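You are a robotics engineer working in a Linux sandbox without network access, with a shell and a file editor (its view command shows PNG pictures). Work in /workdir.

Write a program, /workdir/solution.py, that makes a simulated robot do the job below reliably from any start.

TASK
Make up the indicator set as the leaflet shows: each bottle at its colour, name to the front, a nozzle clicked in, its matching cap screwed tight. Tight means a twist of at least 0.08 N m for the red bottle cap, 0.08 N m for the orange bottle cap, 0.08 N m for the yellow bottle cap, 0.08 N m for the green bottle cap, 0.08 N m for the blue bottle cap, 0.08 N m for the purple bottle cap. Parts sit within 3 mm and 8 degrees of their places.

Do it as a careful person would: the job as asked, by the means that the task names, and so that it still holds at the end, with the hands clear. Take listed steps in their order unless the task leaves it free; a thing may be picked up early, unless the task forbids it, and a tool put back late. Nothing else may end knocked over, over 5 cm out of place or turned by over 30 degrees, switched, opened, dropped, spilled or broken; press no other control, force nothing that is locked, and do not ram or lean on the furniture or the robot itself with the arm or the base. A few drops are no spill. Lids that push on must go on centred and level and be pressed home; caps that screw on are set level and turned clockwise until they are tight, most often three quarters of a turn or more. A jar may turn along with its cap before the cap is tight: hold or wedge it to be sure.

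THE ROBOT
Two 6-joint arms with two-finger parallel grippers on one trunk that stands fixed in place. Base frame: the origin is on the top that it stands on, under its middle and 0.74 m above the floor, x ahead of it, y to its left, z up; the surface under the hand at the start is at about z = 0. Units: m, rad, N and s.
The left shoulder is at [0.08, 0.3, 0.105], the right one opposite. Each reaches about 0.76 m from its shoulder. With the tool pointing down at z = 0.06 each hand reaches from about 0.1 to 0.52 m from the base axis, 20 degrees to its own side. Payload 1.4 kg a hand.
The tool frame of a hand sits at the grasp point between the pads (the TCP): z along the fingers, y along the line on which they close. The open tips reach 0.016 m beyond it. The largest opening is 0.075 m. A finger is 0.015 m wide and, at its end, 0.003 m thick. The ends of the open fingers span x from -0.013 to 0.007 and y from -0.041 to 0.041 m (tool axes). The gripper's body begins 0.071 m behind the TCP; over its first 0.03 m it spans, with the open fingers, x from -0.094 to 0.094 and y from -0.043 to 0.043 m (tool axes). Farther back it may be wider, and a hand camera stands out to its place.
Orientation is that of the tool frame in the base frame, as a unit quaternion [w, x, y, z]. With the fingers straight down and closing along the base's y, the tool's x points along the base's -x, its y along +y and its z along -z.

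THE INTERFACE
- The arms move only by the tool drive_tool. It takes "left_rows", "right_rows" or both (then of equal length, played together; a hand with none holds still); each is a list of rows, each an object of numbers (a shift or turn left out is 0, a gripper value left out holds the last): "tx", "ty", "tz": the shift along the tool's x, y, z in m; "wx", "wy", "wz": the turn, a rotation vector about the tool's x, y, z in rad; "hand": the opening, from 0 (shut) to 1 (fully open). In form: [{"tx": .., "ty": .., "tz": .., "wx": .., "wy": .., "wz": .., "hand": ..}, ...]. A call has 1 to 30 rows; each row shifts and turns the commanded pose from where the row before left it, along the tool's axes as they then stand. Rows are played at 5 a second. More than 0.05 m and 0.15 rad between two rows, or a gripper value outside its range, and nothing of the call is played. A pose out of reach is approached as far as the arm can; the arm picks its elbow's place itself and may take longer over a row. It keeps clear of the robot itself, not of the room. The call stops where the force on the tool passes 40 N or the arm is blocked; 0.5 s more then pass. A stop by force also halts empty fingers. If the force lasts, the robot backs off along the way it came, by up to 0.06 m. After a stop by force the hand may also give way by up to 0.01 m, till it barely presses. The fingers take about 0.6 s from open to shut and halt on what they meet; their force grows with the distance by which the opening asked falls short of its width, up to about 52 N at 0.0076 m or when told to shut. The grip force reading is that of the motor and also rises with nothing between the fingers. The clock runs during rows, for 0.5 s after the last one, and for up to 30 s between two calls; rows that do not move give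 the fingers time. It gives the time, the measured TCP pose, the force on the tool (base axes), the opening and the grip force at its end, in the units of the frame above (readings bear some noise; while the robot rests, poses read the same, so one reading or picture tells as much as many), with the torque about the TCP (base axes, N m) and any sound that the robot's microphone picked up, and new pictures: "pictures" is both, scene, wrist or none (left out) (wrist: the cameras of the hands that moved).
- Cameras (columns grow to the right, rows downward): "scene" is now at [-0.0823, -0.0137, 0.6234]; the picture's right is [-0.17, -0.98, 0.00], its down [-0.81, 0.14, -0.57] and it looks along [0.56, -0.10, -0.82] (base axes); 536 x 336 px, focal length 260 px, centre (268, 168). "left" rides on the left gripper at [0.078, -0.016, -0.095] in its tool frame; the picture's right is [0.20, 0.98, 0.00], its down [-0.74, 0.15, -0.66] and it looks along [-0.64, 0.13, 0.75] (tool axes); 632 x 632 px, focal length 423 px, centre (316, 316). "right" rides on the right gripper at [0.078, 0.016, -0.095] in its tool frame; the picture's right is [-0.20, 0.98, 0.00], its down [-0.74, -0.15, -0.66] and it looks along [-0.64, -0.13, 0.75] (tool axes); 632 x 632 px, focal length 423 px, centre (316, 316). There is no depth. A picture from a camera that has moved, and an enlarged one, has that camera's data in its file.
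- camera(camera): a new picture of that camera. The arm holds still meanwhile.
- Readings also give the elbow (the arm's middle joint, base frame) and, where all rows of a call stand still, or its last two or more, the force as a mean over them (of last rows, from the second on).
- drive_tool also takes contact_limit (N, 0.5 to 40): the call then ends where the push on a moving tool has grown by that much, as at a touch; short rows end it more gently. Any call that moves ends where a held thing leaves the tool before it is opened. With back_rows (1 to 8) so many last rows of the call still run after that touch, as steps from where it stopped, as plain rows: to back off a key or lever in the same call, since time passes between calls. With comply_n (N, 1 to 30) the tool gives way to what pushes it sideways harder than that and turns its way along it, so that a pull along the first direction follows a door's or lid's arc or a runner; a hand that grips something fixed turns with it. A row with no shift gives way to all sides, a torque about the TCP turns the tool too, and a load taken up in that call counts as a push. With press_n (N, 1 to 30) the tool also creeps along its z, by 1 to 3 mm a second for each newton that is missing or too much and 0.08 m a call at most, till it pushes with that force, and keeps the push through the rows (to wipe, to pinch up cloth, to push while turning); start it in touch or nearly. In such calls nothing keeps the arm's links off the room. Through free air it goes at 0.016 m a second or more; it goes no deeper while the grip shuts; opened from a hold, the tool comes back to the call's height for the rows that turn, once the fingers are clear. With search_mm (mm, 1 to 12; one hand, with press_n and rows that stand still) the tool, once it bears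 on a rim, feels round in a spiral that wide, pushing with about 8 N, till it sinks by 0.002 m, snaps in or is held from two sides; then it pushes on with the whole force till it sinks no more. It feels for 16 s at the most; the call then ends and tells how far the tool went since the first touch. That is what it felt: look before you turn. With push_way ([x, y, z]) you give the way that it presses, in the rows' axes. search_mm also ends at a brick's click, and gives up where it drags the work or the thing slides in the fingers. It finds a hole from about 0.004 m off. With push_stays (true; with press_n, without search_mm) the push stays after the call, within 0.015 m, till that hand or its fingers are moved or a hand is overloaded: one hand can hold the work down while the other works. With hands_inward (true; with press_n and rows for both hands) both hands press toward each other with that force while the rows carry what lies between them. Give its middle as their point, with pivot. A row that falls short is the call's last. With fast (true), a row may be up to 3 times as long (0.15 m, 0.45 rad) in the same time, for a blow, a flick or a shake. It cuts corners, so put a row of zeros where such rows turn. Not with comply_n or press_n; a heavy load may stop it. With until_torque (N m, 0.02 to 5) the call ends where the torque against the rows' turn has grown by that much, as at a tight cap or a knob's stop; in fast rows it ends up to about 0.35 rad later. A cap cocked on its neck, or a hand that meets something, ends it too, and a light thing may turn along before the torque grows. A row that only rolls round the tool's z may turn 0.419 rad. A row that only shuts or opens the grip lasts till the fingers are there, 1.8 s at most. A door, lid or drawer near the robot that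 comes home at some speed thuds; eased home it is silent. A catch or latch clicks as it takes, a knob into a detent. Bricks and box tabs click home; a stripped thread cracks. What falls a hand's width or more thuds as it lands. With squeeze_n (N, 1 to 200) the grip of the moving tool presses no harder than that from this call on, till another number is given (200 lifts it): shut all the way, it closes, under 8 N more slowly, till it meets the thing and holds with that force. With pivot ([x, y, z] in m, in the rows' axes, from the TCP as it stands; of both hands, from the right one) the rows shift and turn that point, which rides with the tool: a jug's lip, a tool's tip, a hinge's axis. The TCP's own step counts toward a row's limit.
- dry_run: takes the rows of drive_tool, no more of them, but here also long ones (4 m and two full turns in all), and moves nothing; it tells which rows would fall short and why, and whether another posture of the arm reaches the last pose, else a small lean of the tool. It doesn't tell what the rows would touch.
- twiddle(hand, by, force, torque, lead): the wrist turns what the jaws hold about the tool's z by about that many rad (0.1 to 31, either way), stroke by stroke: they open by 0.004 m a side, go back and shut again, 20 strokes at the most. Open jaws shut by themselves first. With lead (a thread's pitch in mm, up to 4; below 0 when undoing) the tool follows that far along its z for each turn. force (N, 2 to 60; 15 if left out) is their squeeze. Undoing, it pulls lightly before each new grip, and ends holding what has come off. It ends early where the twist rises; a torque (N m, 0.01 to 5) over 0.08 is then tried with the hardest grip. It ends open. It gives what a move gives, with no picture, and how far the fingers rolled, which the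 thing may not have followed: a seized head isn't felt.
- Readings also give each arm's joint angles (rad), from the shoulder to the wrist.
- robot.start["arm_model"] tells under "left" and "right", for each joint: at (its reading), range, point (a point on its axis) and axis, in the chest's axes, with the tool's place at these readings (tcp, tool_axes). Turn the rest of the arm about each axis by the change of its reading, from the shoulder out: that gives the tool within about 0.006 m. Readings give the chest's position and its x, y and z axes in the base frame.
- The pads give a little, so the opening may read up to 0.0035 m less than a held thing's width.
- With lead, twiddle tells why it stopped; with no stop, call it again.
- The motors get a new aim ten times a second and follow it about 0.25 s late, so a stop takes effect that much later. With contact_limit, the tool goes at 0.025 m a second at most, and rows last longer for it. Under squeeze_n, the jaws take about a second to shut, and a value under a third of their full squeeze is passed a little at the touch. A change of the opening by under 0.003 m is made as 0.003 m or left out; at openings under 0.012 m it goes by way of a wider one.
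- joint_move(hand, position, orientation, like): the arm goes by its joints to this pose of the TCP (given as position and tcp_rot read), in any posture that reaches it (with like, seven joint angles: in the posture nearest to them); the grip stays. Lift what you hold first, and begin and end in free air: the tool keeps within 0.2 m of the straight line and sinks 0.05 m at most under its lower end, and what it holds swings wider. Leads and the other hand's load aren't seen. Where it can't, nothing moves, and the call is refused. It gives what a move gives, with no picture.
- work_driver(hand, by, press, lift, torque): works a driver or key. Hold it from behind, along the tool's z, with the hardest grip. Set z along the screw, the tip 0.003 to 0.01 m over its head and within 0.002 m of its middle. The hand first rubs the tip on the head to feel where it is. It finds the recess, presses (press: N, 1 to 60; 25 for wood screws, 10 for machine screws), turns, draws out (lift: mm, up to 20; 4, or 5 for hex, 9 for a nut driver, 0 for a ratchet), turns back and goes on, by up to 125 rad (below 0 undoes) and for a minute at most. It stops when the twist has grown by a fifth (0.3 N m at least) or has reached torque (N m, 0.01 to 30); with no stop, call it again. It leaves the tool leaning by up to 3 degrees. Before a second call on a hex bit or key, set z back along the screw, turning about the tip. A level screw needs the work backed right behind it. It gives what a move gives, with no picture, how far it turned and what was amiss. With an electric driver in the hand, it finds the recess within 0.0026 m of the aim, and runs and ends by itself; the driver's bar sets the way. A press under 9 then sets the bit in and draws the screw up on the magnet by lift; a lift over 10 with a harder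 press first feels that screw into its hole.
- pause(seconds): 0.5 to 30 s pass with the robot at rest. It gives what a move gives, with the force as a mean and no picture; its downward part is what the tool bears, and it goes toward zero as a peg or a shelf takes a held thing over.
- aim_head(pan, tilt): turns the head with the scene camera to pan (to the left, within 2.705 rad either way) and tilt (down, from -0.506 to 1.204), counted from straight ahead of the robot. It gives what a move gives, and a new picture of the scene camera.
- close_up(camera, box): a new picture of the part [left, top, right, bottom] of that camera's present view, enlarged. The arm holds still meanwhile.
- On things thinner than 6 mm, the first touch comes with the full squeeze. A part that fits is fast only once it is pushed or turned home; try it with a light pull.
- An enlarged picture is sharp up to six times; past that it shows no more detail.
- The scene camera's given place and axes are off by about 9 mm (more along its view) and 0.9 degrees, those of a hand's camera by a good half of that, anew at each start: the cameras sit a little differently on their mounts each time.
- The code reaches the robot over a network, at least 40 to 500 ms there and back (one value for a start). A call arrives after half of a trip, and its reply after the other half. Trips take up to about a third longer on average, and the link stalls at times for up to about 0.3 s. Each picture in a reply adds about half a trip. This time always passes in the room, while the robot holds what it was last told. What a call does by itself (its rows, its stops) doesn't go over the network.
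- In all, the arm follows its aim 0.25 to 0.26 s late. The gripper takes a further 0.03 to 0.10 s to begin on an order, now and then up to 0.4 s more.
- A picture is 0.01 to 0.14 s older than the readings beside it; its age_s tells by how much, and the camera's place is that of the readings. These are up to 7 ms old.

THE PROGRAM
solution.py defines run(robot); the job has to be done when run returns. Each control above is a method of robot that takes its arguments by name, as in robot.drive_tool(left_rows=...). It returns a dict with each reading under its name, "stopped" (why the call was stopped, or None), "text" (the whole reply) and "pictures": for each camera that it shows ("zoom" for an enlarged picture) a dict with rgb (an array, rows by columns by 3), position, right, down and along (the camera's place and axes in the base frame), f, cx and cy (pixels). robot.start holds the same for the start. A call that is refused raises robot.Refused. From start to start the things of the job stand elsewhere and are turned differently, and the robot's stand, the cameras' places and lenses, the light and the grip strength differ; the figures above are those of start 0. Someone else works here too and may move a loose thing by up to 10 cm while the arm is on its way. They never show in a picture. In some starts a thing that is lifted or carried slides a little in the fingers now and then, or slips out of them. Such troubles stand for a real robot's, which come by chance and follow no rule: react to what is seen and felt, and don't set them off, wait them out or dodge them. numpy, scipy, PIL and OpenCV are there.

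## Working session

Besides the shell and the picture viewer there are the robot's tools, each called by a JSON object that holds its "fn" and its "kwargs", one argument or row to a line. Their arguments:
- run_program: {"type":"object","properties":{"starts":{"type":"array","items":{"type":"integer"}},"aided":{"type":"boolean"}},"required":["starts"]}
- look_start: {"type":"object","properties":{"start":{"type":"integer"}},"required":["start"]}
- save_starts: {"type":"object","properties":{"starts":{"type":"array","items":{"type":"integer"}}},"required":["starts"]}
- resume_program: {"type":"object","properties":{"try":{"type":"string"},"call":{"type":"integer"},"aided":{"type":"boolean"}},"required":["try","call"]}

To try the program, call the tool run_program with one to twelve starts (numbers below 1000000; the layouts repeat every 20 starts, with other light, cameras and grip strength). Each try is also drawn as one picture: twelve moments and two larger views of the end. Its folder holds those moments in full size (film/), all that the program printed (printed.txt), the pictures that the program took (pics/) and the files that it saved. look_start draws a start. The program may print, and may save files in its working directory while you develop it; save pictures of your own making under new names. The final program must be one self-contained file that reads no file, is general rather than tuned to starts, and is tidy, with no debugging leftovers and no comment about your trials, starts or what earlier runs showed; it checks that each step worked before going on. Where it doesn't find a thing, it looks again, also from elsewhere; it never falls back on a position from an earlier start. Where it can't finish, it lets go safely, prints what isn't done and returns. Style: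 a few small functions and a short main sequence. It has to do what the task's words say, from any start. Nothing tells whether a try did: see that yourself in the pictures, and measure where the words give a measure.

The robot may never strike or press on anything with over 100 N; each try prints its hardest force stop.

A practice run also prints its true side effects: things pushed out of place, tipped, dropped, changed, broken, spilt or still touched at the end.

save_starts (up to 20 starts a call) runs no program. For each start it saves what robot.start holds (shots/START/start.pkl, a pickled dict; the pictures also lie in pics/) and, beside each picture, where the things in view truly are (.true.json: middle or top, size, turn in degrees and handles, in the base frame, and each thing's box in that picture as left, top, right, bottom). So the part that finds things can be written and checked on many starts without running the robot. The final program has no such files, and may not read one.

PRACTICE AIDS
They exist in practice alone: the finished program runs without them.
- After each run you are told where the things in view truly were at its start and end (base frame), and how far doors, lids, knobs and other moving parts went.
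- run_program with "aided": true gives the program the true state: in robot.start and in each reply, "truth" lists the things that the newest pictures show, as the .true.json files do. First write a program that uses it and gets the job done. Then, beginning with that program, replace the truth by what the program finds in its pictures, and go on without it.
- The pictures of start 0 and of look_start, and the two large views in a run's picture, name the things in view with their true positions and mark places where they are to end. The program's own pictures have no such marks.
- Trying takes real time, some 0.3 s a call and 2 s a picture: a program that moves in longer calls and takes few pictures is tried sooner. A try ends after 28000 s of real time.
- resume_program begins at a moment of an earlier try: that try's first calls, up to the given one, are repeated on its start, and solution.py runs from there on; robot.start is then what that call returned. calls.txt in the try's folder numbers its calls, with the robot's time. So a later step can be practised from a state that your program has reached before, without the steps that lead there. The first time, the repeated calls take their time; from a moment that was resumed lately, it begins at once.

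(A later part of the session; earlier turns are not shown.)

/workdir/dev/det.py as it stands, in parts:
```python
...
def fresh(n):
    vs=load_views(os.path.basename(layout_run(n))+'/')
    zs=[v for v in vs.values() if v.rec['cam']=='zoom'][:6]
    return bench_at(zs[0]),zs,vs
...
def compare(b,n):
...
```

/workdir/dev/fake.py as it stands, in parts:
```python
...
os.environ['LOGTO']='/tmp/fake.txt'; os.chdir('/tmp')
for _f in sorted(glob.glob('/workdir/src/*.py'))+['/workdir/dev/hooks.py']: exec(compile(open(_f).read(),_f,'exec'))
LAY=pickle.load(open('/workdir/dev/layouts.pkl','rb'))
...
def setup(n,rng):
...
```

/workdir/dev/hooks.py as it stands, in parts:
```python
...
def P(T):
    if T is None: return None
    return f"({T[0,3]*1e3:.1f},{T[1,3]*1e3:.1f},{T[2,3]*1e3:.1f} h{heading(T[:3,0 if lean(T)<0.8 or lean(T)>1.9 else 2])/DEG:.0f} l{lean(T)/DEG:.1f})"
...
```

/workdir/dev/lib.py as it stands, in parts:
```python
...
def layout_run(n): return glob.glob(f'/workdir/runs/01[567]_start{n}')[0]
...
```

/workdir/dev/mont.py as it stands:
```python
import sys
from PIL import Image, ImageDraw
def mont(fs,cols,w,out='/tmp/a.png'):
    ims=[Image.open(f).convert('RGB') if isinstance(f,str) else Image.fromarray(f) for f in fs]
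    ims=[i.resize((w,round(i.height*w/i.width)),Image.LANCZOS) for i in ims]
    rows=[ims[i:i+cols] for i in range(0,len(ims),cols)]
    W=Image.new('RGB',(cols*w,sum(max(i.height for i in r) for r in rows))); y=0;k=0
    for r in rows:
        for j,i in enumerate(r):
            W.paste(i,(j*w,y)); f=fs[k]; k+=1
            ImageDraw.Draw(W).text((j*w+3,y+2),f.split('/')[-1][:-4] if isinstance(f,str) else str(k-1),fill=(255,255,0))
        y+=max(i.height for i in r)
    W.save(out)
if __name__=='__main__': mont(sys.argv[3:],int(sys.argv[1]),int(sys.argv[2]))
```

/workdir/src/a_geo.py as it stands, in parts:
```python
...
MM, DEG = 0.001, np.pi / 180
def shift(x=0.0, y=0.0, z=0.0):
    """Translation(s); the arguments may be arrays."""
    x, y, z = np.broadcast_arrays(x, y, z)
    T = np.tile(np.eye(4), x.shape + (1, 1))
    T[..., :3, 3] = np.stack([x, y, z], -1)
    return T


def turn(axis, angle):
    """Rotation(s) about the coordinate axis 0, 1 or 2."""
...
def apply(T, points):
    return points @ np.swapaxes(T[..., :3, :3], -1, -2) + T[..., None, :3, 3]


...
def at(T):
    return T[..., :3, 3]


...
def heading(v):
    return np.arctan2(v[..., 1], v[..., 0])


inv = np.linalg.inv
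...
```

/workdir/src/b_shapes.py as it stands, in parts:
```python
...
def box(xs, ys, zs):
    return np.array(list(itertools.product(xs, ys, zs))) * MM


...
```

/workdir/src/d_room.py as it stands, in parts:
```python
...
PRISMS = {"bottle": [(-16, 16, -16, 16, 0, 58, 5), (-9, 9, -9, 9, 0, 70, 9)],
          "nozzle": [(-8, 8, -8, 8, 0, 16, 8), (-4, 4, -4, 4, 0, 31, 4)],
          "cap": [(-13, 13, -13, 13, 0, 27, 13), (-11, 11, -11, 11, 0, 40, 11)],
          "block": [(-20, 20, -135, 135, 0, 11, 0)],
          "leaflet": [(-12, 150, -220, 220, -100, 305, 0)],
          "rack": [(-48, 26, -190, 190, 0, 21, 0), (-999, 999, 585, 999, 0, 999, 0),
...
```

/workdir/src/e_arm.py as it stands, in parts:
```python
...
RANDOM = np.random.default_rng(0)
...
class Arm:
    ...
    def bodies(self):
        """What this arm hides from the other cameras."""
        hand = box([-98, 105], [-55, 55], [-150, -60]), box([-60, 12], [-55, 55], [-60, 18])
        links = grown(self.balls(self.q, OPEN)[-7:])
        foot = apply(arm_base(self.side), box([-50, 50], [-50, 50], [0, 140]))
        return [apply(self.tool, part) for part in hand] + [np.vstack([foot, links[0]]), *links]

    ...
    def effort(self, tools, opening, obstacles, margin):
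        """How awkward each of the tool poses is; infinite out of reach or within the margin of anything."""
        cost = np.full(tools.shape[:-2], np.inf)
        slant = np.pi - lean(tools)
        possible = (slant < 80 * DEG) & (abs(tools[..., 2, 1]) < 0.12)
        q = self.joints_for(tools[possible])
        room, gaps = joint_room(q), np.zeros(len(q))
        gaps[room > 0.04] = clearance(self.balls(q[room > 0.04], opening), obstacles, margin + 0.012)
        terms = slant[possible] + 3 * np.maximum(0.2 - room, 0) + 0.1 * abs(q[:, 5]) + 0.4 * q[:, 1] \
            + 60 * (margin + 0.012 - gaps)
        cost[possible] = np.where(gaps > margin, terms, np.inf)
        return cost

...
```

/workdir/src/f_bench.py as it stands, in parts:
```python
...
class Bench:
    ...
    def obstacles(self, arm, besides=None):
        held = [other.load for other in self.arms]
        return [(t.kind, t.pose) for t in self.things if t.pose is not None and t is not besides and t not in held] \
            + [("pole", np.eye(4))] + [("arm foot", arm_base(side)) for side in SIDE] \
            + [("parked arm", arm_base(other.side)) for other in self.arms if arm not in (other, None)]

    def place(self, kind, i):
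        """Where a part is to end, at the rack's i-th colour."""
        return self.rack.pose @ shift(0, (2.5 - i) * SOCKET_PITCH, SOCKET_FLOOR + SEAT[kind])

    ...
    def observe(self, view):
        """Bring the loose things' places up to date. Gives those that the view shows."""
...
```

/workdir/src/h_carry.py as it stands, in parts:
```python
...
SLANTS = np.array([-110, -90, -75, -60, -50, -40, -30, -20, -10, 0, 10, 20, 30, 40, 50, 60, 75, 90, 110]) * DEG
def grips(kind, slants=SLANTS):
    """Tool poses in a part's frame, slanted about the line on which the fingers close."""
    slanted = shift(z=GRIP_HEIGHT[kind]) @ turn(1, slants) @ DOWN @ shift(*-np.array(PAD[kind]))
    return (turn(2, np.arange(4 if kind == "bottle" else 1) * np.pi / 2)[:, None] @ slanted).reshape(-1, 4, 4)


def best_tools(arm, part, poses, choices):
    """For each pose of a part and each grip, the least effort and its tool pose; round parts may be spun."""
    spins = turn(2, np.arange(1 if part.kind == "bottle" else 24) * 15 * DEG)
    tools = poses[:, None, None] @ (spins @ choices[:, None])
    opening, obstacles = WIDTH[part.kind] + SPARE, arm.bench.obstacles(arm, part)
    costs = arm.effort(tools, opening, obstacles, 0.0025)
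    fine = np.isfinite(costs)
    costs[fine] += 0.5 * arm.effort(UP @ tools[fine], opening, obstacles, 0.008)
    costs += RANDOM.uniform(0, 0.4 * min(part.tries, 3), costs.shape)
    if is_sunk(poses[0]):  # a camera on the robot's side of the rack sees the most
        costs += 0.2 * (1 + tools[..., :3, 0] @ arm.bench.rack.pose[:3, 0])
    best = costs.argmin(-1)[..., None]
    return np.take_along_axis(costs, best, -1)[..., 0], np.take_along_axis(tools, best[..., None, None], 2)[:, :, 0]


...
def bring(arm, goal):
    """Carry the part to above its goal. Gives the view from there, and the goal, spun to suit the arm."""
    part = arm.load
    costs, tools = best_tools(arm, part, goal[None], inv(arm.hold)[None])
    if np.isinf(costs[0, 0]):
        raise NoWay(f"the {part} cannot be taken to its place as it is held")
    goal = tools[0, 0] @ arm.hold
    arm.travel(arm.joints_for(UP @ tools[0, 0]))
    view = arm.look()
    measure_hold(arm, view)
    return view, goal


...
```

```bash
                d=np.array([r.get(a,0) for a in ('tx','ty','tz','wx','wy','wz')]); assert np.linalg.norm(d[:3])<=0.05 and np.linalg.norm(d[3:])<=0.15,d
                if 'until_torque' in k:
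                    s.turned+=np.linalg.norm(d[3:])
                    if s.turned>12.6: stop='torque'; break
                s.T[h]=s.T[h]@twist(d); s.t+=0.2; assert joint_room(inverse(h,s.T[h]))>-0.001,('limit',inverse(h,s.T[h]))
                if 'hand' in r: s.w[h]=r['hand']*0.075 if r['hand']>0 else s.width
        return {**s.reply(),'stopped':stop,**({'heard':'snap'} if k.get('press_n',0)>20 else {})}
def setup(n,rng):
    fk=Fake(n); b=Bench(fk); th=LAY[n]
    blk=[t for t in th if t['name']=='nozzle block']
    find_rack(b); find_leaflet(b); v=b.head_view(fk.start['pictures']['scene']); b.block.pose=fit(shape('block'),search(shape('block'),[shift(0.35,-0.08)@turn(2,a*DEG) for a in range(-30,31,5)],v,0.2,0.008)[0],[v],spread([10,10,0],[0,0,3]),8*MM).pose
    if blk:
        T=shift(*blk[0]['centre'][:2])@turn(2,(blk[0]['yaw']+90)*DEG); off=shift(*(at(T)-at(b.block.pose)))
        b.block.pose=T
        if np.linalg.norm(at(off))<0.025: b.rack.pose=off@b.rack.pose; b.leaflet.pose=off@b.leaflet.pose
    nz=[]
    for t in th:
        x,y,_=t['centre']; c=t['name'].split()[0]
        if 'dropper bottle' in t['name']: p=b.bottles[COLOURS.index(c)]; p.pose=shift(x,y)@turn(2,(t['yaw']+90)*DEG); p.faces[0]=1
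        elif 'cap' in t['name']: b.caps[COLOURS.index(c)].pose=lying('cap',x,y,t['yaw']*DEG) if t['tilt']>45 else shift(x,y)
        elif 'dropper nozzle' in t['name'] and t['tilt']>45: nz.append(lying('nozzle',x,y,t['yaw']*DEG))
    H=b.holes()
    for T in nz: H.pop(0 if T[1,3]>b.block.pose[1,3] else -1)
    for p,T in zip(b.nozzles,sorted(nz+H,key=lambda T:-T[1,3])): p.pose=T
    for p in b.bottles+b.caps:
        while p.pose is None:
            x,y=rng.uniform(0.14,0.45),b.rack.pose[1,3]+rng.uniform(0.3,0.46)*(1 if p.kind=='bottle' else -1)
            if clearance(np.array([[[x,y,0.02,0.001]]]),b.obstacles(None),table=False)[0]>0.035: p.pose=shift(x,y); p.faces[0]=1
    return fk,b
def _look(arm):
    arm.rest(); arm.bench.robot.pics+=1
    if len(arm.sightings)<8: arm.sightings.append(0)
Arm.look=_look; Bench.observe=lambda s,v:s.loose(); measure_hold=lambda arm,v:None; rise_of=lambda *a:0; check_set=lambda b:None
Thing.lose=lambda s:None
OUT=[]
_pick,_rel,_draw,_ls=pick,release,draw_clear,longest_stroke
def pick(b,arm,part,tool): OUT.append(f"{str(part)[0]}{arm.side[0].upper()}{180-lean(tool)/DEG:.0f}"); b.robot.width=WIDTH[part.kind]; _pick(b,arm,part,tool)
def release(arm):
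    if arm.load: OUT[-1]+=f">{180-lean(arm.tool)/DEG:.0f}"+('' if is_sunk(arm.load.pose) else '+' if standing(arm.load.pose) else '-')
    arm.bench.robot.turned=0; _rel(arm)
def draw_clear(b,p): OUT.append('draw'); _draw(b,p)
def longest_stroke(b,c):
    arm,t=_ls(b,c); OUT[-1]+=f"/{arm.side[0].upper()}{len(t)}s{180-lean(t[0])/DEG:.0f}"; return arm,t
def ready(b):
    for arm in b.arms:
        arm.swing(np.minimum(arm.q+[0,-0.1,0,0.1,0,0],JOINT_HIGH-0.05)); arm.swing(PARKED)
    for arm in b.arms[::-1]: calibrate(b,arm)
if __name__=='__main__':
  for n in map(int,sys.argv[1:]):
    fk,b=setup(n,np.random.default_rng(n)); t0=time.time(); OUT.clear()
    L('=== start',n); ready(b); t1=fk.t
    for step,parts,bases in ((rack_bottle,b.bottles,[b.rack]*6),(fit_nozzle,b.nozzles,b.bottles),(screw_cap,b.caps,b.nozzles)):
        OUT.append('|'); work_through(b,step,parts,bases)
    print(n,' '.join(OUT),'t',round(fk.t),'calls',fk.calls,'cpu',round(time.time()-t0),'UNDONE' if not all(p.done for p in b.parts) else '',flush=True)
E
(timeout 550 python3 dev/fake.py 0 1 2 3 4 5 6 7 8 9 > /tmp/f1.txt 2>&1 & timeout 550 python3 dev/fake.py 10 11 12 13 14 15 16 17 18 19 > /tmp/f2.txt 2>&1; wait); cat /tmp/f1.txt /tmp/f2.txt | uniq -c | cut -c1-330
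```

```text
      5 Trouble at blue: the blue bottle cannot be gripped where it is.
      1 0 | rL0>0+ oL0>0+ yL10>10+ gL0>0+ gR0>0+ draw pR10>10+ draw draw draw draw | nR10>10 nR0>0 nR0>0 nR0>0 nR0>0 | rR0>0/L26s10 oR0>0/R31s0 yR20>20/R31s0 gR0>0- gR30>60/R31s0 pR30>60/R25s0 t 840 calls 409 cpu 11 UNDONE
      1 1 | rL30>30+ oL0>0+ yL10>10+ gL10>10+ bL20>20+ pL0>0+ pR0>0+ | nL0>0 nL10>10 nR10>10 nR10>10 nR10>10 nR20>20- nR30>60 | rR20>20/L31s0 oR10>10/L24s10 yR30>30/R25s10 gR0>0/R31s0 bR0>0/R31s0 pR0>0/R31s0 t 980 calls 480 cpu 8 
      1 2 | rL20>20+ oL0>0+ yL10>10+ gL10>10+ bL20>20+ pL0>0+ pR0>0+ | nL0>0 nL10>10 nR0>0 nR0>0 nR0>0 draw nR15>75 | rR0>0- rR30>60/L31s0 oR10>10/L24s10 yR0>0/R25s10 gR0>0/R31s0 bR0>0/R31s0 pR0>0/R31s0 t 1000 calls 486 cpu 9 
      1 3 | rL0>0+ oL0>0+ yL10>10+ gL20>20+ bL20>20+ bR0>0+ pR20>20+ | nR10>10 nR0>0 nR0>0 nR0>0 nR0>0 nR30>60 | rR10>10/L25s10 oR40>50/R24s10 yR0>0/R31s0 gR10>10/R31s0 bR40>50/R31s0 pR0>0/R31s0 t 971 calls 469 cpu 6 
      1 4 | rL10>10+ oL0>0+ yL0>0+ gL10>10+ bL20>20+ pL0>0+ pR0>0+ | nL10>10 nR10>10 nR10>10 nR10>10 nL0>0- nL30>60 nR0>0- nR30>60 | rR20>20/L31s0 oR10>10/L25s10 yR30>60/R25s10 gR0>0/R31s0 bR30>60/R31s0 pR0>0/R31s0 t 1018 calls 497 cpu 8 
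      1 5 | rL0>0+ oL0>0+ yL0>0+ gL0>0+ bL10>10+ pL30>30+ | nL10>10 nL10>10 nR10>10 nR10>10 nR10>10 draw nR40>50 | rR30>30/L31s0 oR15>15- oR30>60/L31s0 yR10>10/L24s10 gR0>0/R25s10 bR0>0/R31s0 pR30>60/R31s0 t 989 calls 477 cpu 7 
      1 6 | rL10>10+ oL0>0+ yL10>10+ gL10>10+ bL20>20+ pL0>0+ pR0>0+ | nL0>0 nL0>0 nR10>10 nR0>0 nR0>0 nR0>0- nR30>60 | rR20>20/L31s0 oR10>10/L25s10 yR0>0/R25s10 gR0>0/R31s0 bR0>0/R31s0 pR30>60/R31s0 t 989 calls 483 cpu 8 
      5 Trouble at green: the green bottle cannot be taken to its place as it is held.
      1 7 | rL0>0+ oL0>0+ yL0>0+ gL10>10+ bL20>20+ pL0>0+ pR0>0+ gL10>10+ gL10>10+ gL10>10+ gL10>10+ | nL0>0 nR10>10 nR0>0 nR0>0 nR0>0 | rR40>50/L31s0 oR10>10/L24s10 yR0>0/R25s10 bR0>0/R31s0 pR0>0/R31s0 t 921 calls 464 cpu 6 UNDONE
      1 8 | rL10>10+ oL0>0+ yL0>0+ gL10>10+ bL20>20+ pL0>0+ pR0>0+ | nL0>0 nR10>10 nR0>0 nR0>0 nR0>0 nR0>0- nR30>60 | rR20>20/L31s0 oR10>10/L25s10 yR0>0/R25s10 gR0>0/R31s0 bR0>0/R31s0 pR0>0/R31s0 t 978 calls 480 cpu 6 
      1 9 | rL10>10+ oL0>0+ yL10>10+ gL20>20+ bR30>30+ pR10>10+ | nL10>10 nR10>10 nR10>10 nR10>10 nR10>10 nR10>10 | rR0>0- rR30>60/L25s10 oR0>0/R25s10 yR30>60/R31s0 gR0>0/R31s0 bR0>0- bR30>60/R31s0 pR0>0/R31s0 t 992 calls 482 cpu 7 
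      5 Trouble at yellow: the yellow cap cannot be gripped where it is.
      1 10 | rL10>10+ oL0>0+ yL10>10+ gL20>20+ bL0>0+ bR0>0+ pL0>0+ pR0>0+ | nR10>10 nR0>0 nR0>0 nR0>0 draw nL0>0- nR40>50 nR0>0- nR30>60 | rR0>0/L31s0 oR10>10/R27s10 draw gR40>50/R31s0 bR0>0- bR30>60/R31s0 pR0>0/R25s0 draw draw draw draw t 991 calls 482 cpu 13 UNDONE
      1 11 | rL0>0+ oL0>0+ yL0>0+ gL0>0+ gL0>0+ bL10>10+ pL0>0+ pR0>0+ | nL0>0 nL0>0 nL0>0 nR0>0 nR0>0 nR10>10 | rR0>0- rR40>50/L31s0 oR0>0- oR40>50/L31s0 yR0>0- yR30>60/L26s10 gR0>0/R31s0 bR0>0/R31s0 pR0>0/R31s0 t 1059 calls 510 cpu 10 
      1 12 | rL0>0+ oL0>0+ yL0>0+ gL10>10+ bR30>30+ pL0>0+ pR0>0+ | nL10>10 nR10>10 nR0>0 nR0>0 nR10>10 nR20>20 | rR10>10/L31s0 oR10>10/L26s10 yR0>0/R31s0 gR0>0/R31s0 bR0>0/R31s0 pR0>0/R31s0 t 955 calls 460 cpu 7 
      1 Trouble at green: the green bottle cannot be taken to its place as it is held.
      1 13 | rL0>0+ oL0>0+ yL10>10+ gL0>0+ bL30>30+ pL0>0+ pR0>0+ gL10>10+ | nL10>10 nR10>10 nR0>0 nR0>0 nR0>0 nL0>0- nR40>50 | rR20>20/L31s0 oR10>10/L24s10 yR30>60/R25s10 gR0>0- gR30>60/R31s0 bR0>0/R31s0 pR0>0/R31s0 t 1050 calls 514 cpu 7 
      1 14 | rL10>10+ oL0>0+ yL0>0+ gL10>10+ bL20>20+ pL0>0+ pR0>0+ | nL0>0 nL10>10 nR0>0 nR0>0 nR0>0 nR15>75 | rR20>20/L31s0 oR10>10/L24s10 yR0>0/R25s10 gR30>60/R31s0 bR0>0/R31s0 pR0>0/R31s0 t 963 calls 468 cpu 7 
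      1 15 | rL0>0+ oL0>0+ yL0>0+ gL10>10+ bL20>20+ pL0>0+ pR0>0+ | nL0>0 nL10>10 nR10>10 nR10>10 nR0>0 nL15>75 | rR20>20- rR30>60/L31s0 oR20>20/L31s0 yR10>10/L23s10 gR0>0- gR30>60/R26s10 bR0>0/R31s0 pR0>0/R31s0 t 1011 calls 494 cpu 7 
      1 16 | rL0>0+ oL0>0+ yL0>0+ gL10>10+ gR0>0+ bL30>30+ bR20>20+ pR10>10+ | nR0>0 nR0>0 nR0>0 nR0>0 nR0>0 nR10>10 | rR0>0/L24s0 oR0>0/R23s0 yR0>0/R31s0 gR0>0- gR30>60/R31s0 bR40>50/R21s10 pR10>10/R16s10 t 1032 calls 508 cpu 15 
      1 17 | rL0>0+ oL0>0+ yL10>10+ gL10>10+ bR40>40+ pL0>0+ pR0>0+ | nR10>10 nR0>0 nR0>0 nR0>0 nR0>0 nL0>0- nR30>60 | rR15>15- rR30>60/L31s0 oR0>0/R27s10 yR30>60/R31s0 gR0>0/R31s0 bR30>60/R31s0 pR0>0/R25s0 t 1026 calls 490 cpu 7 
      1 18 | rL0>0+ oL10>10+ yL0>0+ gL0>0+ bL0>0+ pL10>10+ | nL0>0 nL0>0 nL0>0 nL10>10 nR10>10 nR15>75 | rR40>40/L31s0 oR20>20/L31s0 yR30>60/L31s0 gR0>0/L25s10 bR0>0/R31s0 pR0>0/R31s0 t 934 calls 452 cpu 7 
      5 Trouble at purple: the nozzle cannot be gripped where it is.
      1 19 | rL0>0+ oL0>0+ yL0>0+ gL10>10+ bL20>20+ pL0>0+ pR0>0+ | nL10>10 nR10>10 nR0>0 nR0>0 nL40>50 draw draw draw draw draw | rR20>20/L31s0 oR0>0- oR30>60/L26s10 yR15>15- yR30>60/R26s10 gR0>0/R31s0 bR0>0/R31s0 t 890 calls 434 cpu 11 UNDONE
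```

```bash
cd /workdir && cat > dev/top.py <<'E'
__name__='x'
exec(open('/workdir/dev/fake.py').read())
sys.path.insert(0,'/workdir/dev')
from mont import mont
BG=dict(red=(255,0,0),orange=(255,140,0),yellow=(220,200,0),green=(0,170,0),blue=(0,0,255),purple=(160,0,200))
def top(b,title,k=600):
    im=np.full((int(0.8*k),int(1.25*k),3),235,'u1'); px=lambda p:np.c_[(0.62-p[:,1])*k,(0.75-p[:,0])*k].astype(np.int32)
    for kind,pose in b.obstacles(None):
        t=next((t for t in b.things if t.pose is pose),None)
        for pr in PRISMS[kind][:1]:
            c=apply(pose,box(pr[0:2],pr[2:4],pr[4:6])) if kind!='leaflet' else t.bodies()[0]
            cv2.polylines(im,[cv2.convexHull(px(c))],True,BG.get(t and t.colour,(60,60,60)),1,cv2.LINE_AA)
    cv2.putText(im,title,(5,20),0,0.6,(0,0,0),1); return im
ims=[]
for n in map(int,sys.argv[1:]):
    fk,b=setup(n,np.random.default_rng(n)); ims.append(top(b,str(n)))
    lf=[t for t in LAY[n] if t['name']=='leaflet']
    print(n,'rack',P(b.rack.pose),'leaf',P(b.leaflet.pose),heading(b.leaflet.pose[:3,1])/DEG,lf and (lf[0]['centre'],lf[0]['yaw']),'block',P(b.block.pose))
mont(ims,2,750)
E
python3 dev/top.py 0 7 10 19
```

```text
0 rack (230.6,-130.1,0.0 h-0 l0.0) leaf (441.3,-165.1,0.9 h-4 l26.0) 85.75373880816346 ([0.516, -0.205, 0.133], -93.0) block (330.0,-210.0,0.0 h-3 l0.0)
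7 rack (279.9,-62.7,0.0 h0 l0.0) leaf (513.0,8.6,0.2 h1 l26.0) 90.62102528883263 ([0.6, 0.01, 0.133], -91.0) block (343.0,-50.0,0.0 h6 l0.0)
10 rack (226.9,-110.1,0.0 h-0 l0.0) leaf (452.8,11.8,0.4 h-4 l26.0) 86.11980744841644 ([0.519, -0.004, 0.133], -93.0) block (325.0,-57.0,0.0 h-17 l0.0)
19 rack (244.0,-60.8,0.0 h-0 l0.0) leaf (442.9,-167.4,0.0 h6 l26.0) 95.83550639262018 [] block (323.5,-91.0,0.0 h-10 l0.0)
```

View /tmp/a.png

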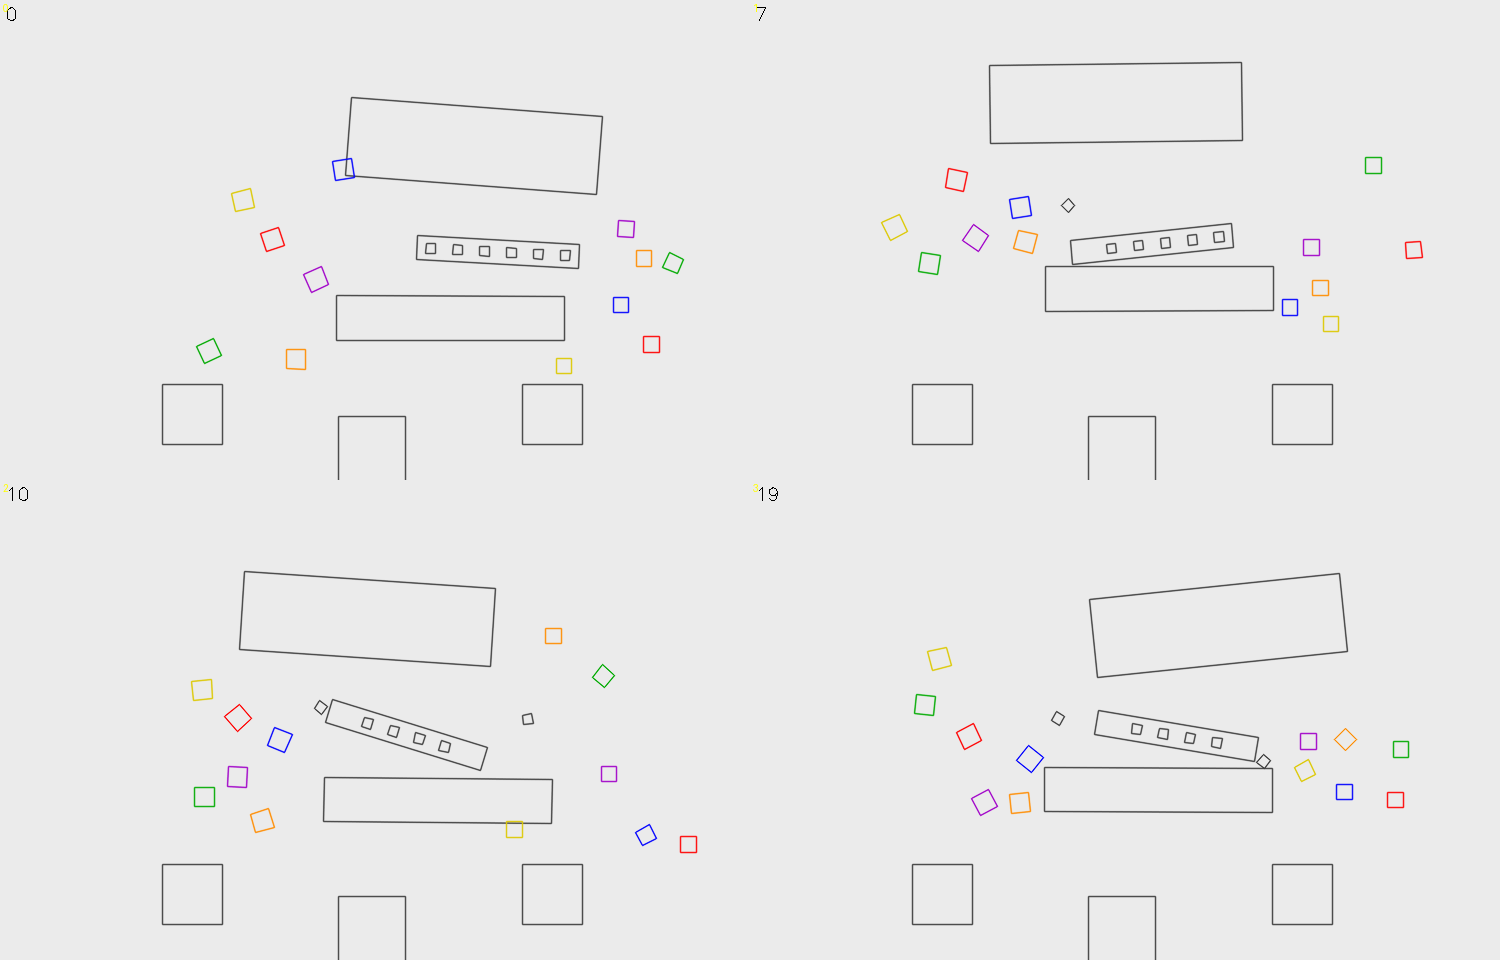

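```bash
cd /workdir && cat > dev/offs.py <<'E'
__name__='x'
exec(open('/workdir/dev/det.py').read())
out={}
for n in map(int,sys.argv[1:]):
    b,zs,vs=fresh(n)
    for v in zs: b.observe(v)
    off,bad,miss,errs=compare(b,n)
    lf=[t for t in LAY[n] if t['name']=='leaflet']; T=b.leaflet.pose
    d=None
    if lf:
        F=shift(*(np.array(lf[0]['centre'][:2])-off))@turn(2,(lf[0]['yaw']+90)*DEG); d=(at(inv(F)@T)*1e3).round(),round(heading(T[:3,1])/DEG-180-lf[0]['yaw'],1)
    print(n,(off*1e3).round(1),'leaflet in truth frame',d,bad,flush=True)
    pickle.dump(dict(off=off,things=[t.__dict__ for t in b.things]),open(f'/workdir/dev/lay_{n}.pkl','wb'))
E
(python3 dev/offs.py 0 1 2 3 4 5 6 7 8 9 > /tmp/f1.txt 2>&1 & python3 dev/offs.py 10 11 12 13 14 15 16 17 18 19 > /tmp/f2.txt 2>&1; wait); cat /tmp/f1.txt /tmp/f2.txt
```

```text
0 [ -6.4 -11.1] leaflet in truth frame (array([-77.,   4.,   1.]), np.float64(-1.2)) []
1 [ 18.5 -11.7] leaflet in truth frame (array([-81.,   0.,   1.]), np.float64(0.4)) []
2 [-10.5  17.2] leaflet in truth frame (array([-92.,   1.,   0.]), np.float64(-0.9)) []
3 [-3.8 14. ] leaflet in truth frame (array([-75.,  -2.,  -0.]), np.float64(0.6)) []
4 [ 6.1 -2.1] leaflet in truth frame (array([-80.,   1.,   1.]), np.float64(0.1)) []
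5 [8.2 6.2] leaflet in truth frame (array([-86.,  -3.,   1.]), np.float64(0.7)) ['red cap@[467 333  12]lying e758']
6 [-6.3  9.4] leaflet in truth frame (array([-91.,   3.,   1.]), np.float64(0.4)) ['blue cap@[ 348 -387   12]lying e14']
7 [-5.3 -7.6] leaflet in truth frame (array([-88.,  -3.,   0.]), np.float64(1.6)) []
8 [-2.6  8.6] leaflet in truth frame (array([-83.,   2.,   0.]), np.float64(0.6)) []
9 [-5.  -9.5] leaflet in truth frame (array([-91.,   3.,   1.]), np.float64(-1.6)) []
10 [-7.8  6. ] leaflet in truth frame (array([-67.,  10.,   0.]), np.float64(-0.9)) []
11 [-15.3  -2.8] leaflet in truth frame (array([-90.,  -6.,   0.]), np.float64(1.1)) []
12 [-5.   2.4] leaflet in truth frame (array([-93.,  -1.,  -0.]), np.float64(-0.5)) []
13 [  6.9 -12.4] leaflet in truth frame (array([-92.,   2.,   0.]), np.float64(-0.8)) ['green cap@[ 396 -350   20] e8']
14 [ 2.4 -8.7] leaflet in truth frame (array([-81.,   2.,   0.]), np.float64(-0.9)) []
15 [-2.7 17.3] leaflet in truth frame (array([-94.,   0.,  -0.]), np.float64(0.4)) []
16 [-4.5  0.2] leaflet in truth frame (array([-91.,   2.,  -0.]), np.float64(-0.2)) []
17 [-3.9  1.1] leaflet in truth frame (array([-82.,  -1.,   0.]), np.float64(0.2)) []
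18 [-0.2 14.1] leaflet in truth frame (array([-81.,  -1.,   1.]), np.float64(1.8)) []
19 [-15.6  -0.2] leaflet in truth frame None []
```

```bash
cd /workdir && python3 - <<'E'
s=open('dev/fake.py').read()
a=s.index("    blk=[t for t in th if t['name']=='nozzle block']"); b=s.index("    nz=[]")
s=s[:a]+"""    blk=[t for t in th if t['name']=='nozzle block']; sv=pickle.load(open(f'/workdir/dev/lay_{n}.pkl','rb')); off=shift(*sv['off'])
    b.rack.pose,b.leaflet.pose=(off@t['pose'] for t in sv['things'][:2])
    b.block.pose=shift(*blk[0]['centre'][:2])@turn(2,(blk[0]['yaw']+90)*DEG) if blk else off@sv['things'][2]['pose']
"""+s[b:]
open('dev/fake.py','w').write(s)
E
(timeout 550 python3 dev/fake.py 0 1 2 3 4 5 6 7 8 9 > /tmp/f1.txt 2>&1 & timeout 550 python3 dev/fake.py 10 11 12 13 14 15 16 17 18 19 > /tmp/f2.txt 2>&1; wait); cat /tmp/f1.txt /tmp/f2.txt | uniq -c | grep -E "Trouble|draw|UNDONE|Error" | cut -c1-330; python3 dev/top.py 0 3 10 19 >/dev/null
```

```text
      1 2 | rL20>20+ oL0>0+ yL10>10+ gL10>10+ bL20>20+ pL0>0+ pR0>0+ | nL0>0 nL10>10 nR0>0 nR0>0 nR0>0 draw nR15>75 | rR0>0- rR30>60/L31s0 oR10>10/L24s10 yR0>0/R25s10 gR0>0/R31s0 bR0>0/R31s0 pR0>0/R31s0 t 1000 calls 486 cpu 11 
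      1 Trouble at purple: the purple bottle cannot be taken to its place as it is held.
      1 5 | rL0>0+ oL0>0+ yL0>0+ gL0>0+ bL10>10+ pL30>30+ pL40>40+ | nL10>10 nL10>10 nR10>10 nR10>10 nR10>10 draw nR40>50 | rR20>20/L31s0 oR15>15- oR30>60/L31s0 yR10>10/L23s10 gR0>0/R25s10 bR0>0/R31s0 pR30>60/R31s0 t 1013 calls 493 cpu 8 
      3 Trouble at green: the green bottle cannot be taken to its place as it is held.
      5 Trouble at yellow: the yellow cap cannot be gripped where it is.
      1 10 | rL10>10+ oL0>0+ yL10>10+ gL20>20+ bL0>0+ bR0>0+ pL0>0+ pR0>0+ | nR10>10 nR0>0 nR0>0 nR0>0 draw nL0>0- nR40>50 nR0>0- nR30>60 | rR0>0/L31s0 oR10>10/R27s10 draw gR40>50/R31s0 bR0>0- bR30>60/R31s0 pR0>0/R25s0 draw draw draw draw t 990 calls 481 cpu 13 UNDONE
      1 Trouble at green: the green bottle cannot be taken to its place as it is held.
      1 19 | rL0>0+ oL0>0+ yL0>0+ gL10>10+ bL20>20+ pL0>0+ pR0>0+ | nL0>0 nR10>10 nR0>0 nR0>0 nL40>50 draw nR15>75 | rR10>10/L31s0 oR0>0- oR30>60/L27s10 yR15>15- yR30>60/R31s0 gR0>0/R31s0 bR0>0/R31s0 pR0>0/R31s0 t 1031 calls 497 cpu 9 
```

View /tmp/a.png

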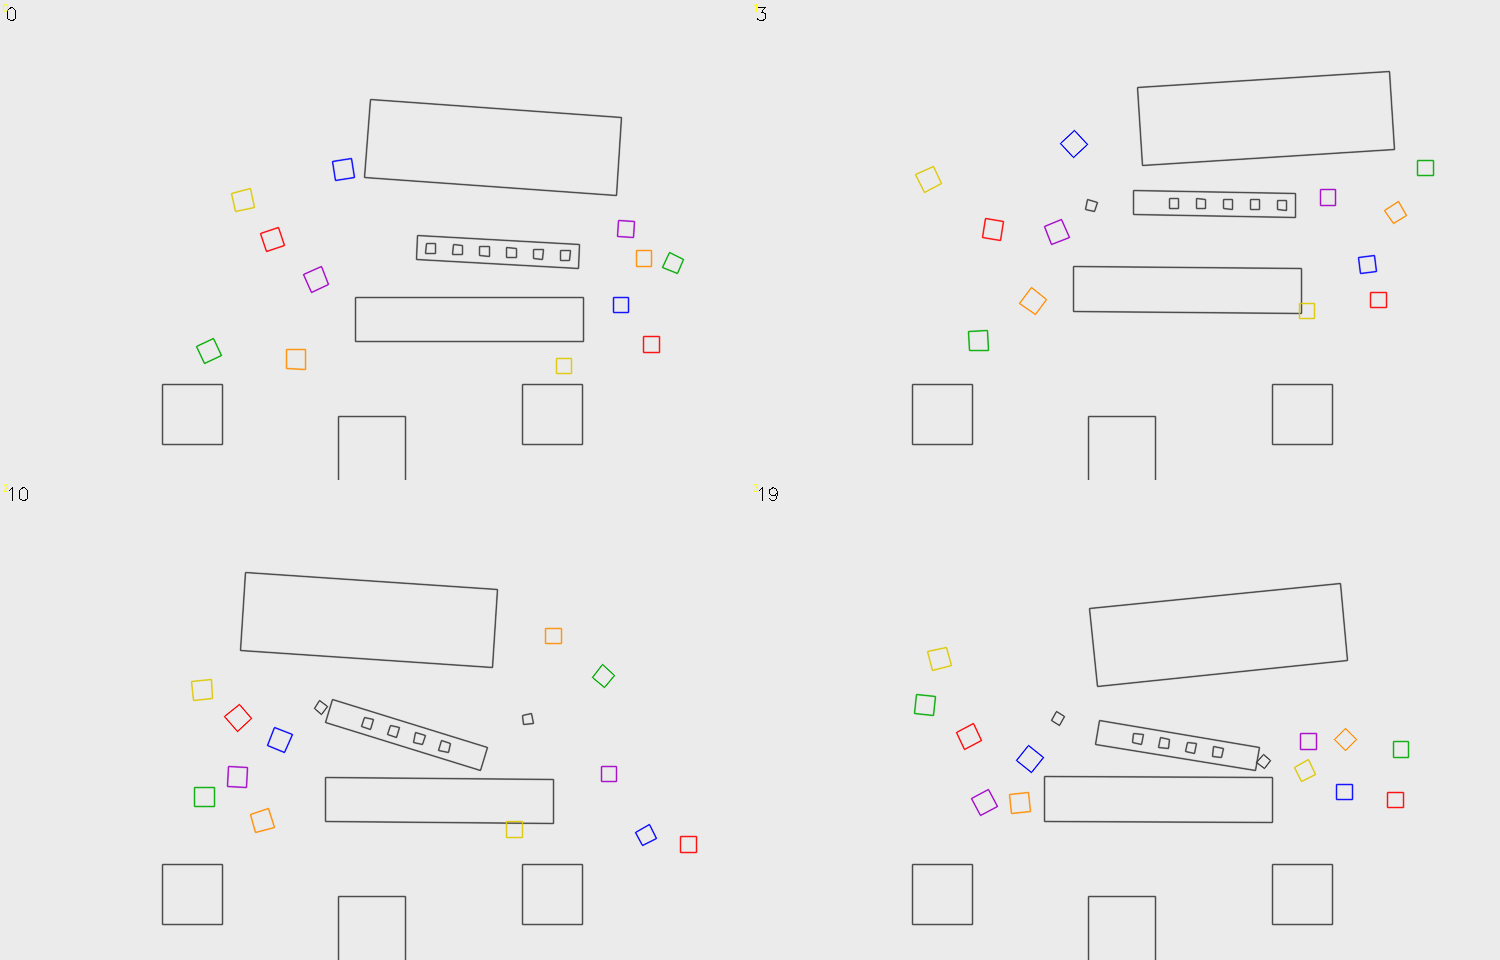

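```bash
cd /workdir && python3 - <<'E'
import pickle
L=pickle.load(open('dev/layouts.pkl','rb'))
for n in (10,0):
  print([ {k:v for k,v in t.items() if k!='box'} for t in L[n] if 'yellow bottle cap' in t['name'] or 'rack' in t['name']])
E
ls runs/016_start10/pics
```

```text
[{'name': 'yellow bottle cap', 'centre': [0.167, -0.237, 0.02], 'size': [0.025, 0.025, 0.04], 'yaw': -90.0, 'tilt': 0, 'foot_top_z': [0.0, 0.04]}]
[{'name': 'yellow bottle cap', 'centre': [0.14, -0.32, 0.02], 'size': [0.025, 0.025, 0.04], 'yaw': -95.0, 'tilt': 0, 'foot_top_z': [0.0, 0.04]}]
000_left.json
000_left.png
000_right.json
000_right.png
000_scene.json
000_scene.png
005_zoom.json
005_zoom.png
006_zoom.json
006_zoom.png
008_zoom.json
008_zoom.png
009_zoom.json
009_zoom.png
010_zoom.json
010_zoom.png
011_zoom.json
011_zoom.png
012_left.json
012_left.png
013_right.json
013_right.png
016_scene.json
016_scene.png
019_scene.json
019_scene.png
```

```bash
cd /workdir && python3 - <<'E'
exec(open('dev/lib.py').read())
ims=[]
for n in (10,3):
    d=layout_run(n)
    ims+=[np.array(Image.open(f).convert('RGB')) for f in sorted(glob.glob(d+'/pics/*_right.png'))[-1:]+sorted(glob.glob(d+'/pics/*_scene.png'))[-1:]]
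mont(ims,2,700)
E
```

```text
(no output)
```

View /tmp/a.png

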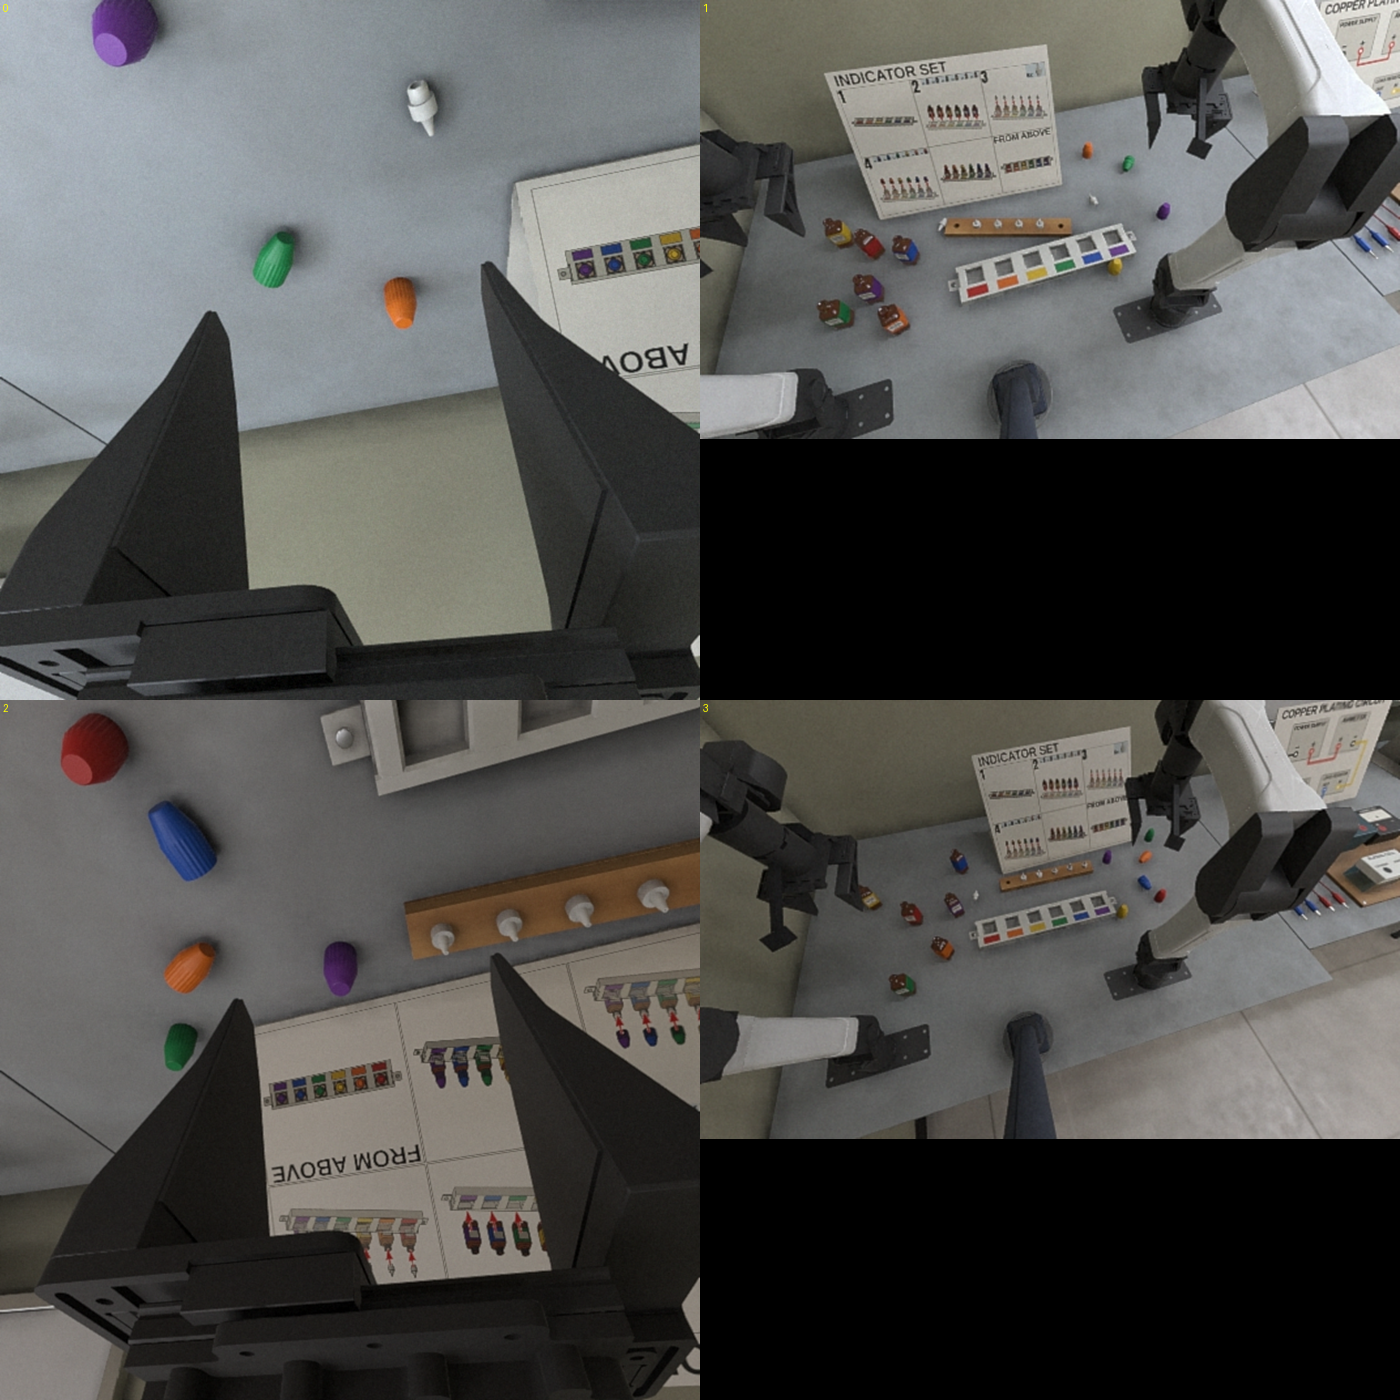

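```bash
cd /workdir && python3 - <<'E'
def sub(f,a,b,n=1):
    s=open(f).read(); assert s.count(a)>=1,(f,a); open(f,'w').write(s.replace(a,b) if n==0 else s.replace(a,b,n))
sub('src/e_arm.py','''            + 60 * (margin + 0.012 - gaps)
''','''            + 25 * np.maximum(0.6 - q[:, 2], 0) + 60 * (margin + 0.012 - gaps)
''')
sub('src/h_carry.py','def best_tools(arm, part, poses, choices):','def best_tools(arm, part, poses, choices, margin=0.0025):')
sub('src/h_carry.py','costs = arm.effort(tools, opening, obstacles, 0.0025)','costs = arm.effort(tools, opening, obstacles, margin)')
sub('src/h_carry.py','opening, obstacles, 0.008)\n    costs += RANDOM','opening, obstacles, 3 * margin)\n    costs += RANDOM')
sub('src/h_carry.py','goal[None], inv(arm.hold)[None])\n    if np','goal[None], inv(arm.hold)[None], MM)\n    if np')
E
cat > /tmp/t.py <<'E'
__name__='x'
exec(open('/workdir/dev/fake.py').read())
fk,b=setup(10,np.random.default_rng(0)); cap=b.caps[2]
sv=pickle.load(open('/workdir/dev/lay_10.pkl','rb')); print('seen',P(inv(sv['things'][0]['pose'])@sv['things'][3+6+2]['pose']) if sv['things'][11]['pose'] is not None else None,'truth',P(inv(b.rack.pose)@cap.pose))
for dx in (-0.0605,-0.064):
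  cap.pose=shift(b.rack.pose[0,3]+dx,cap.pose[1,3])
  for full in (0,1):
    for i in range(6):
        for p in (b.bottles[i],b.nozzles[i]): p.pose=b.place(p.kind,i) if full else None
    for arm in b.arms:
        c,t=best_tools(arm,cap,cap.pose[None],grips('cap'))
        print(dx,'full',full,arm.side,[(round(s/DEG),round(x,1),round(heading(T[:3,0])/DEG)) for s,x,T in zip(SLANTS,c[0],t[0]) if np.isfinite(x)])
E
python3 /tmp/t.py | sed 's/np.float64//g'
```

```text
seen (-63.6,-126.4,0.0 h-1 l0.0) truth (-58.3,-124.9,0.0 h0 l0.0)
-0.0605 full 0 left []
-0.0605 full 0 right []
-0.0605 full 1 left []
-0.0605 full 1 right []
-0.064 full 0 left []
-0.064 full 0 right []
-0.064 full 1 left []
-0.064 full 1 right []
```

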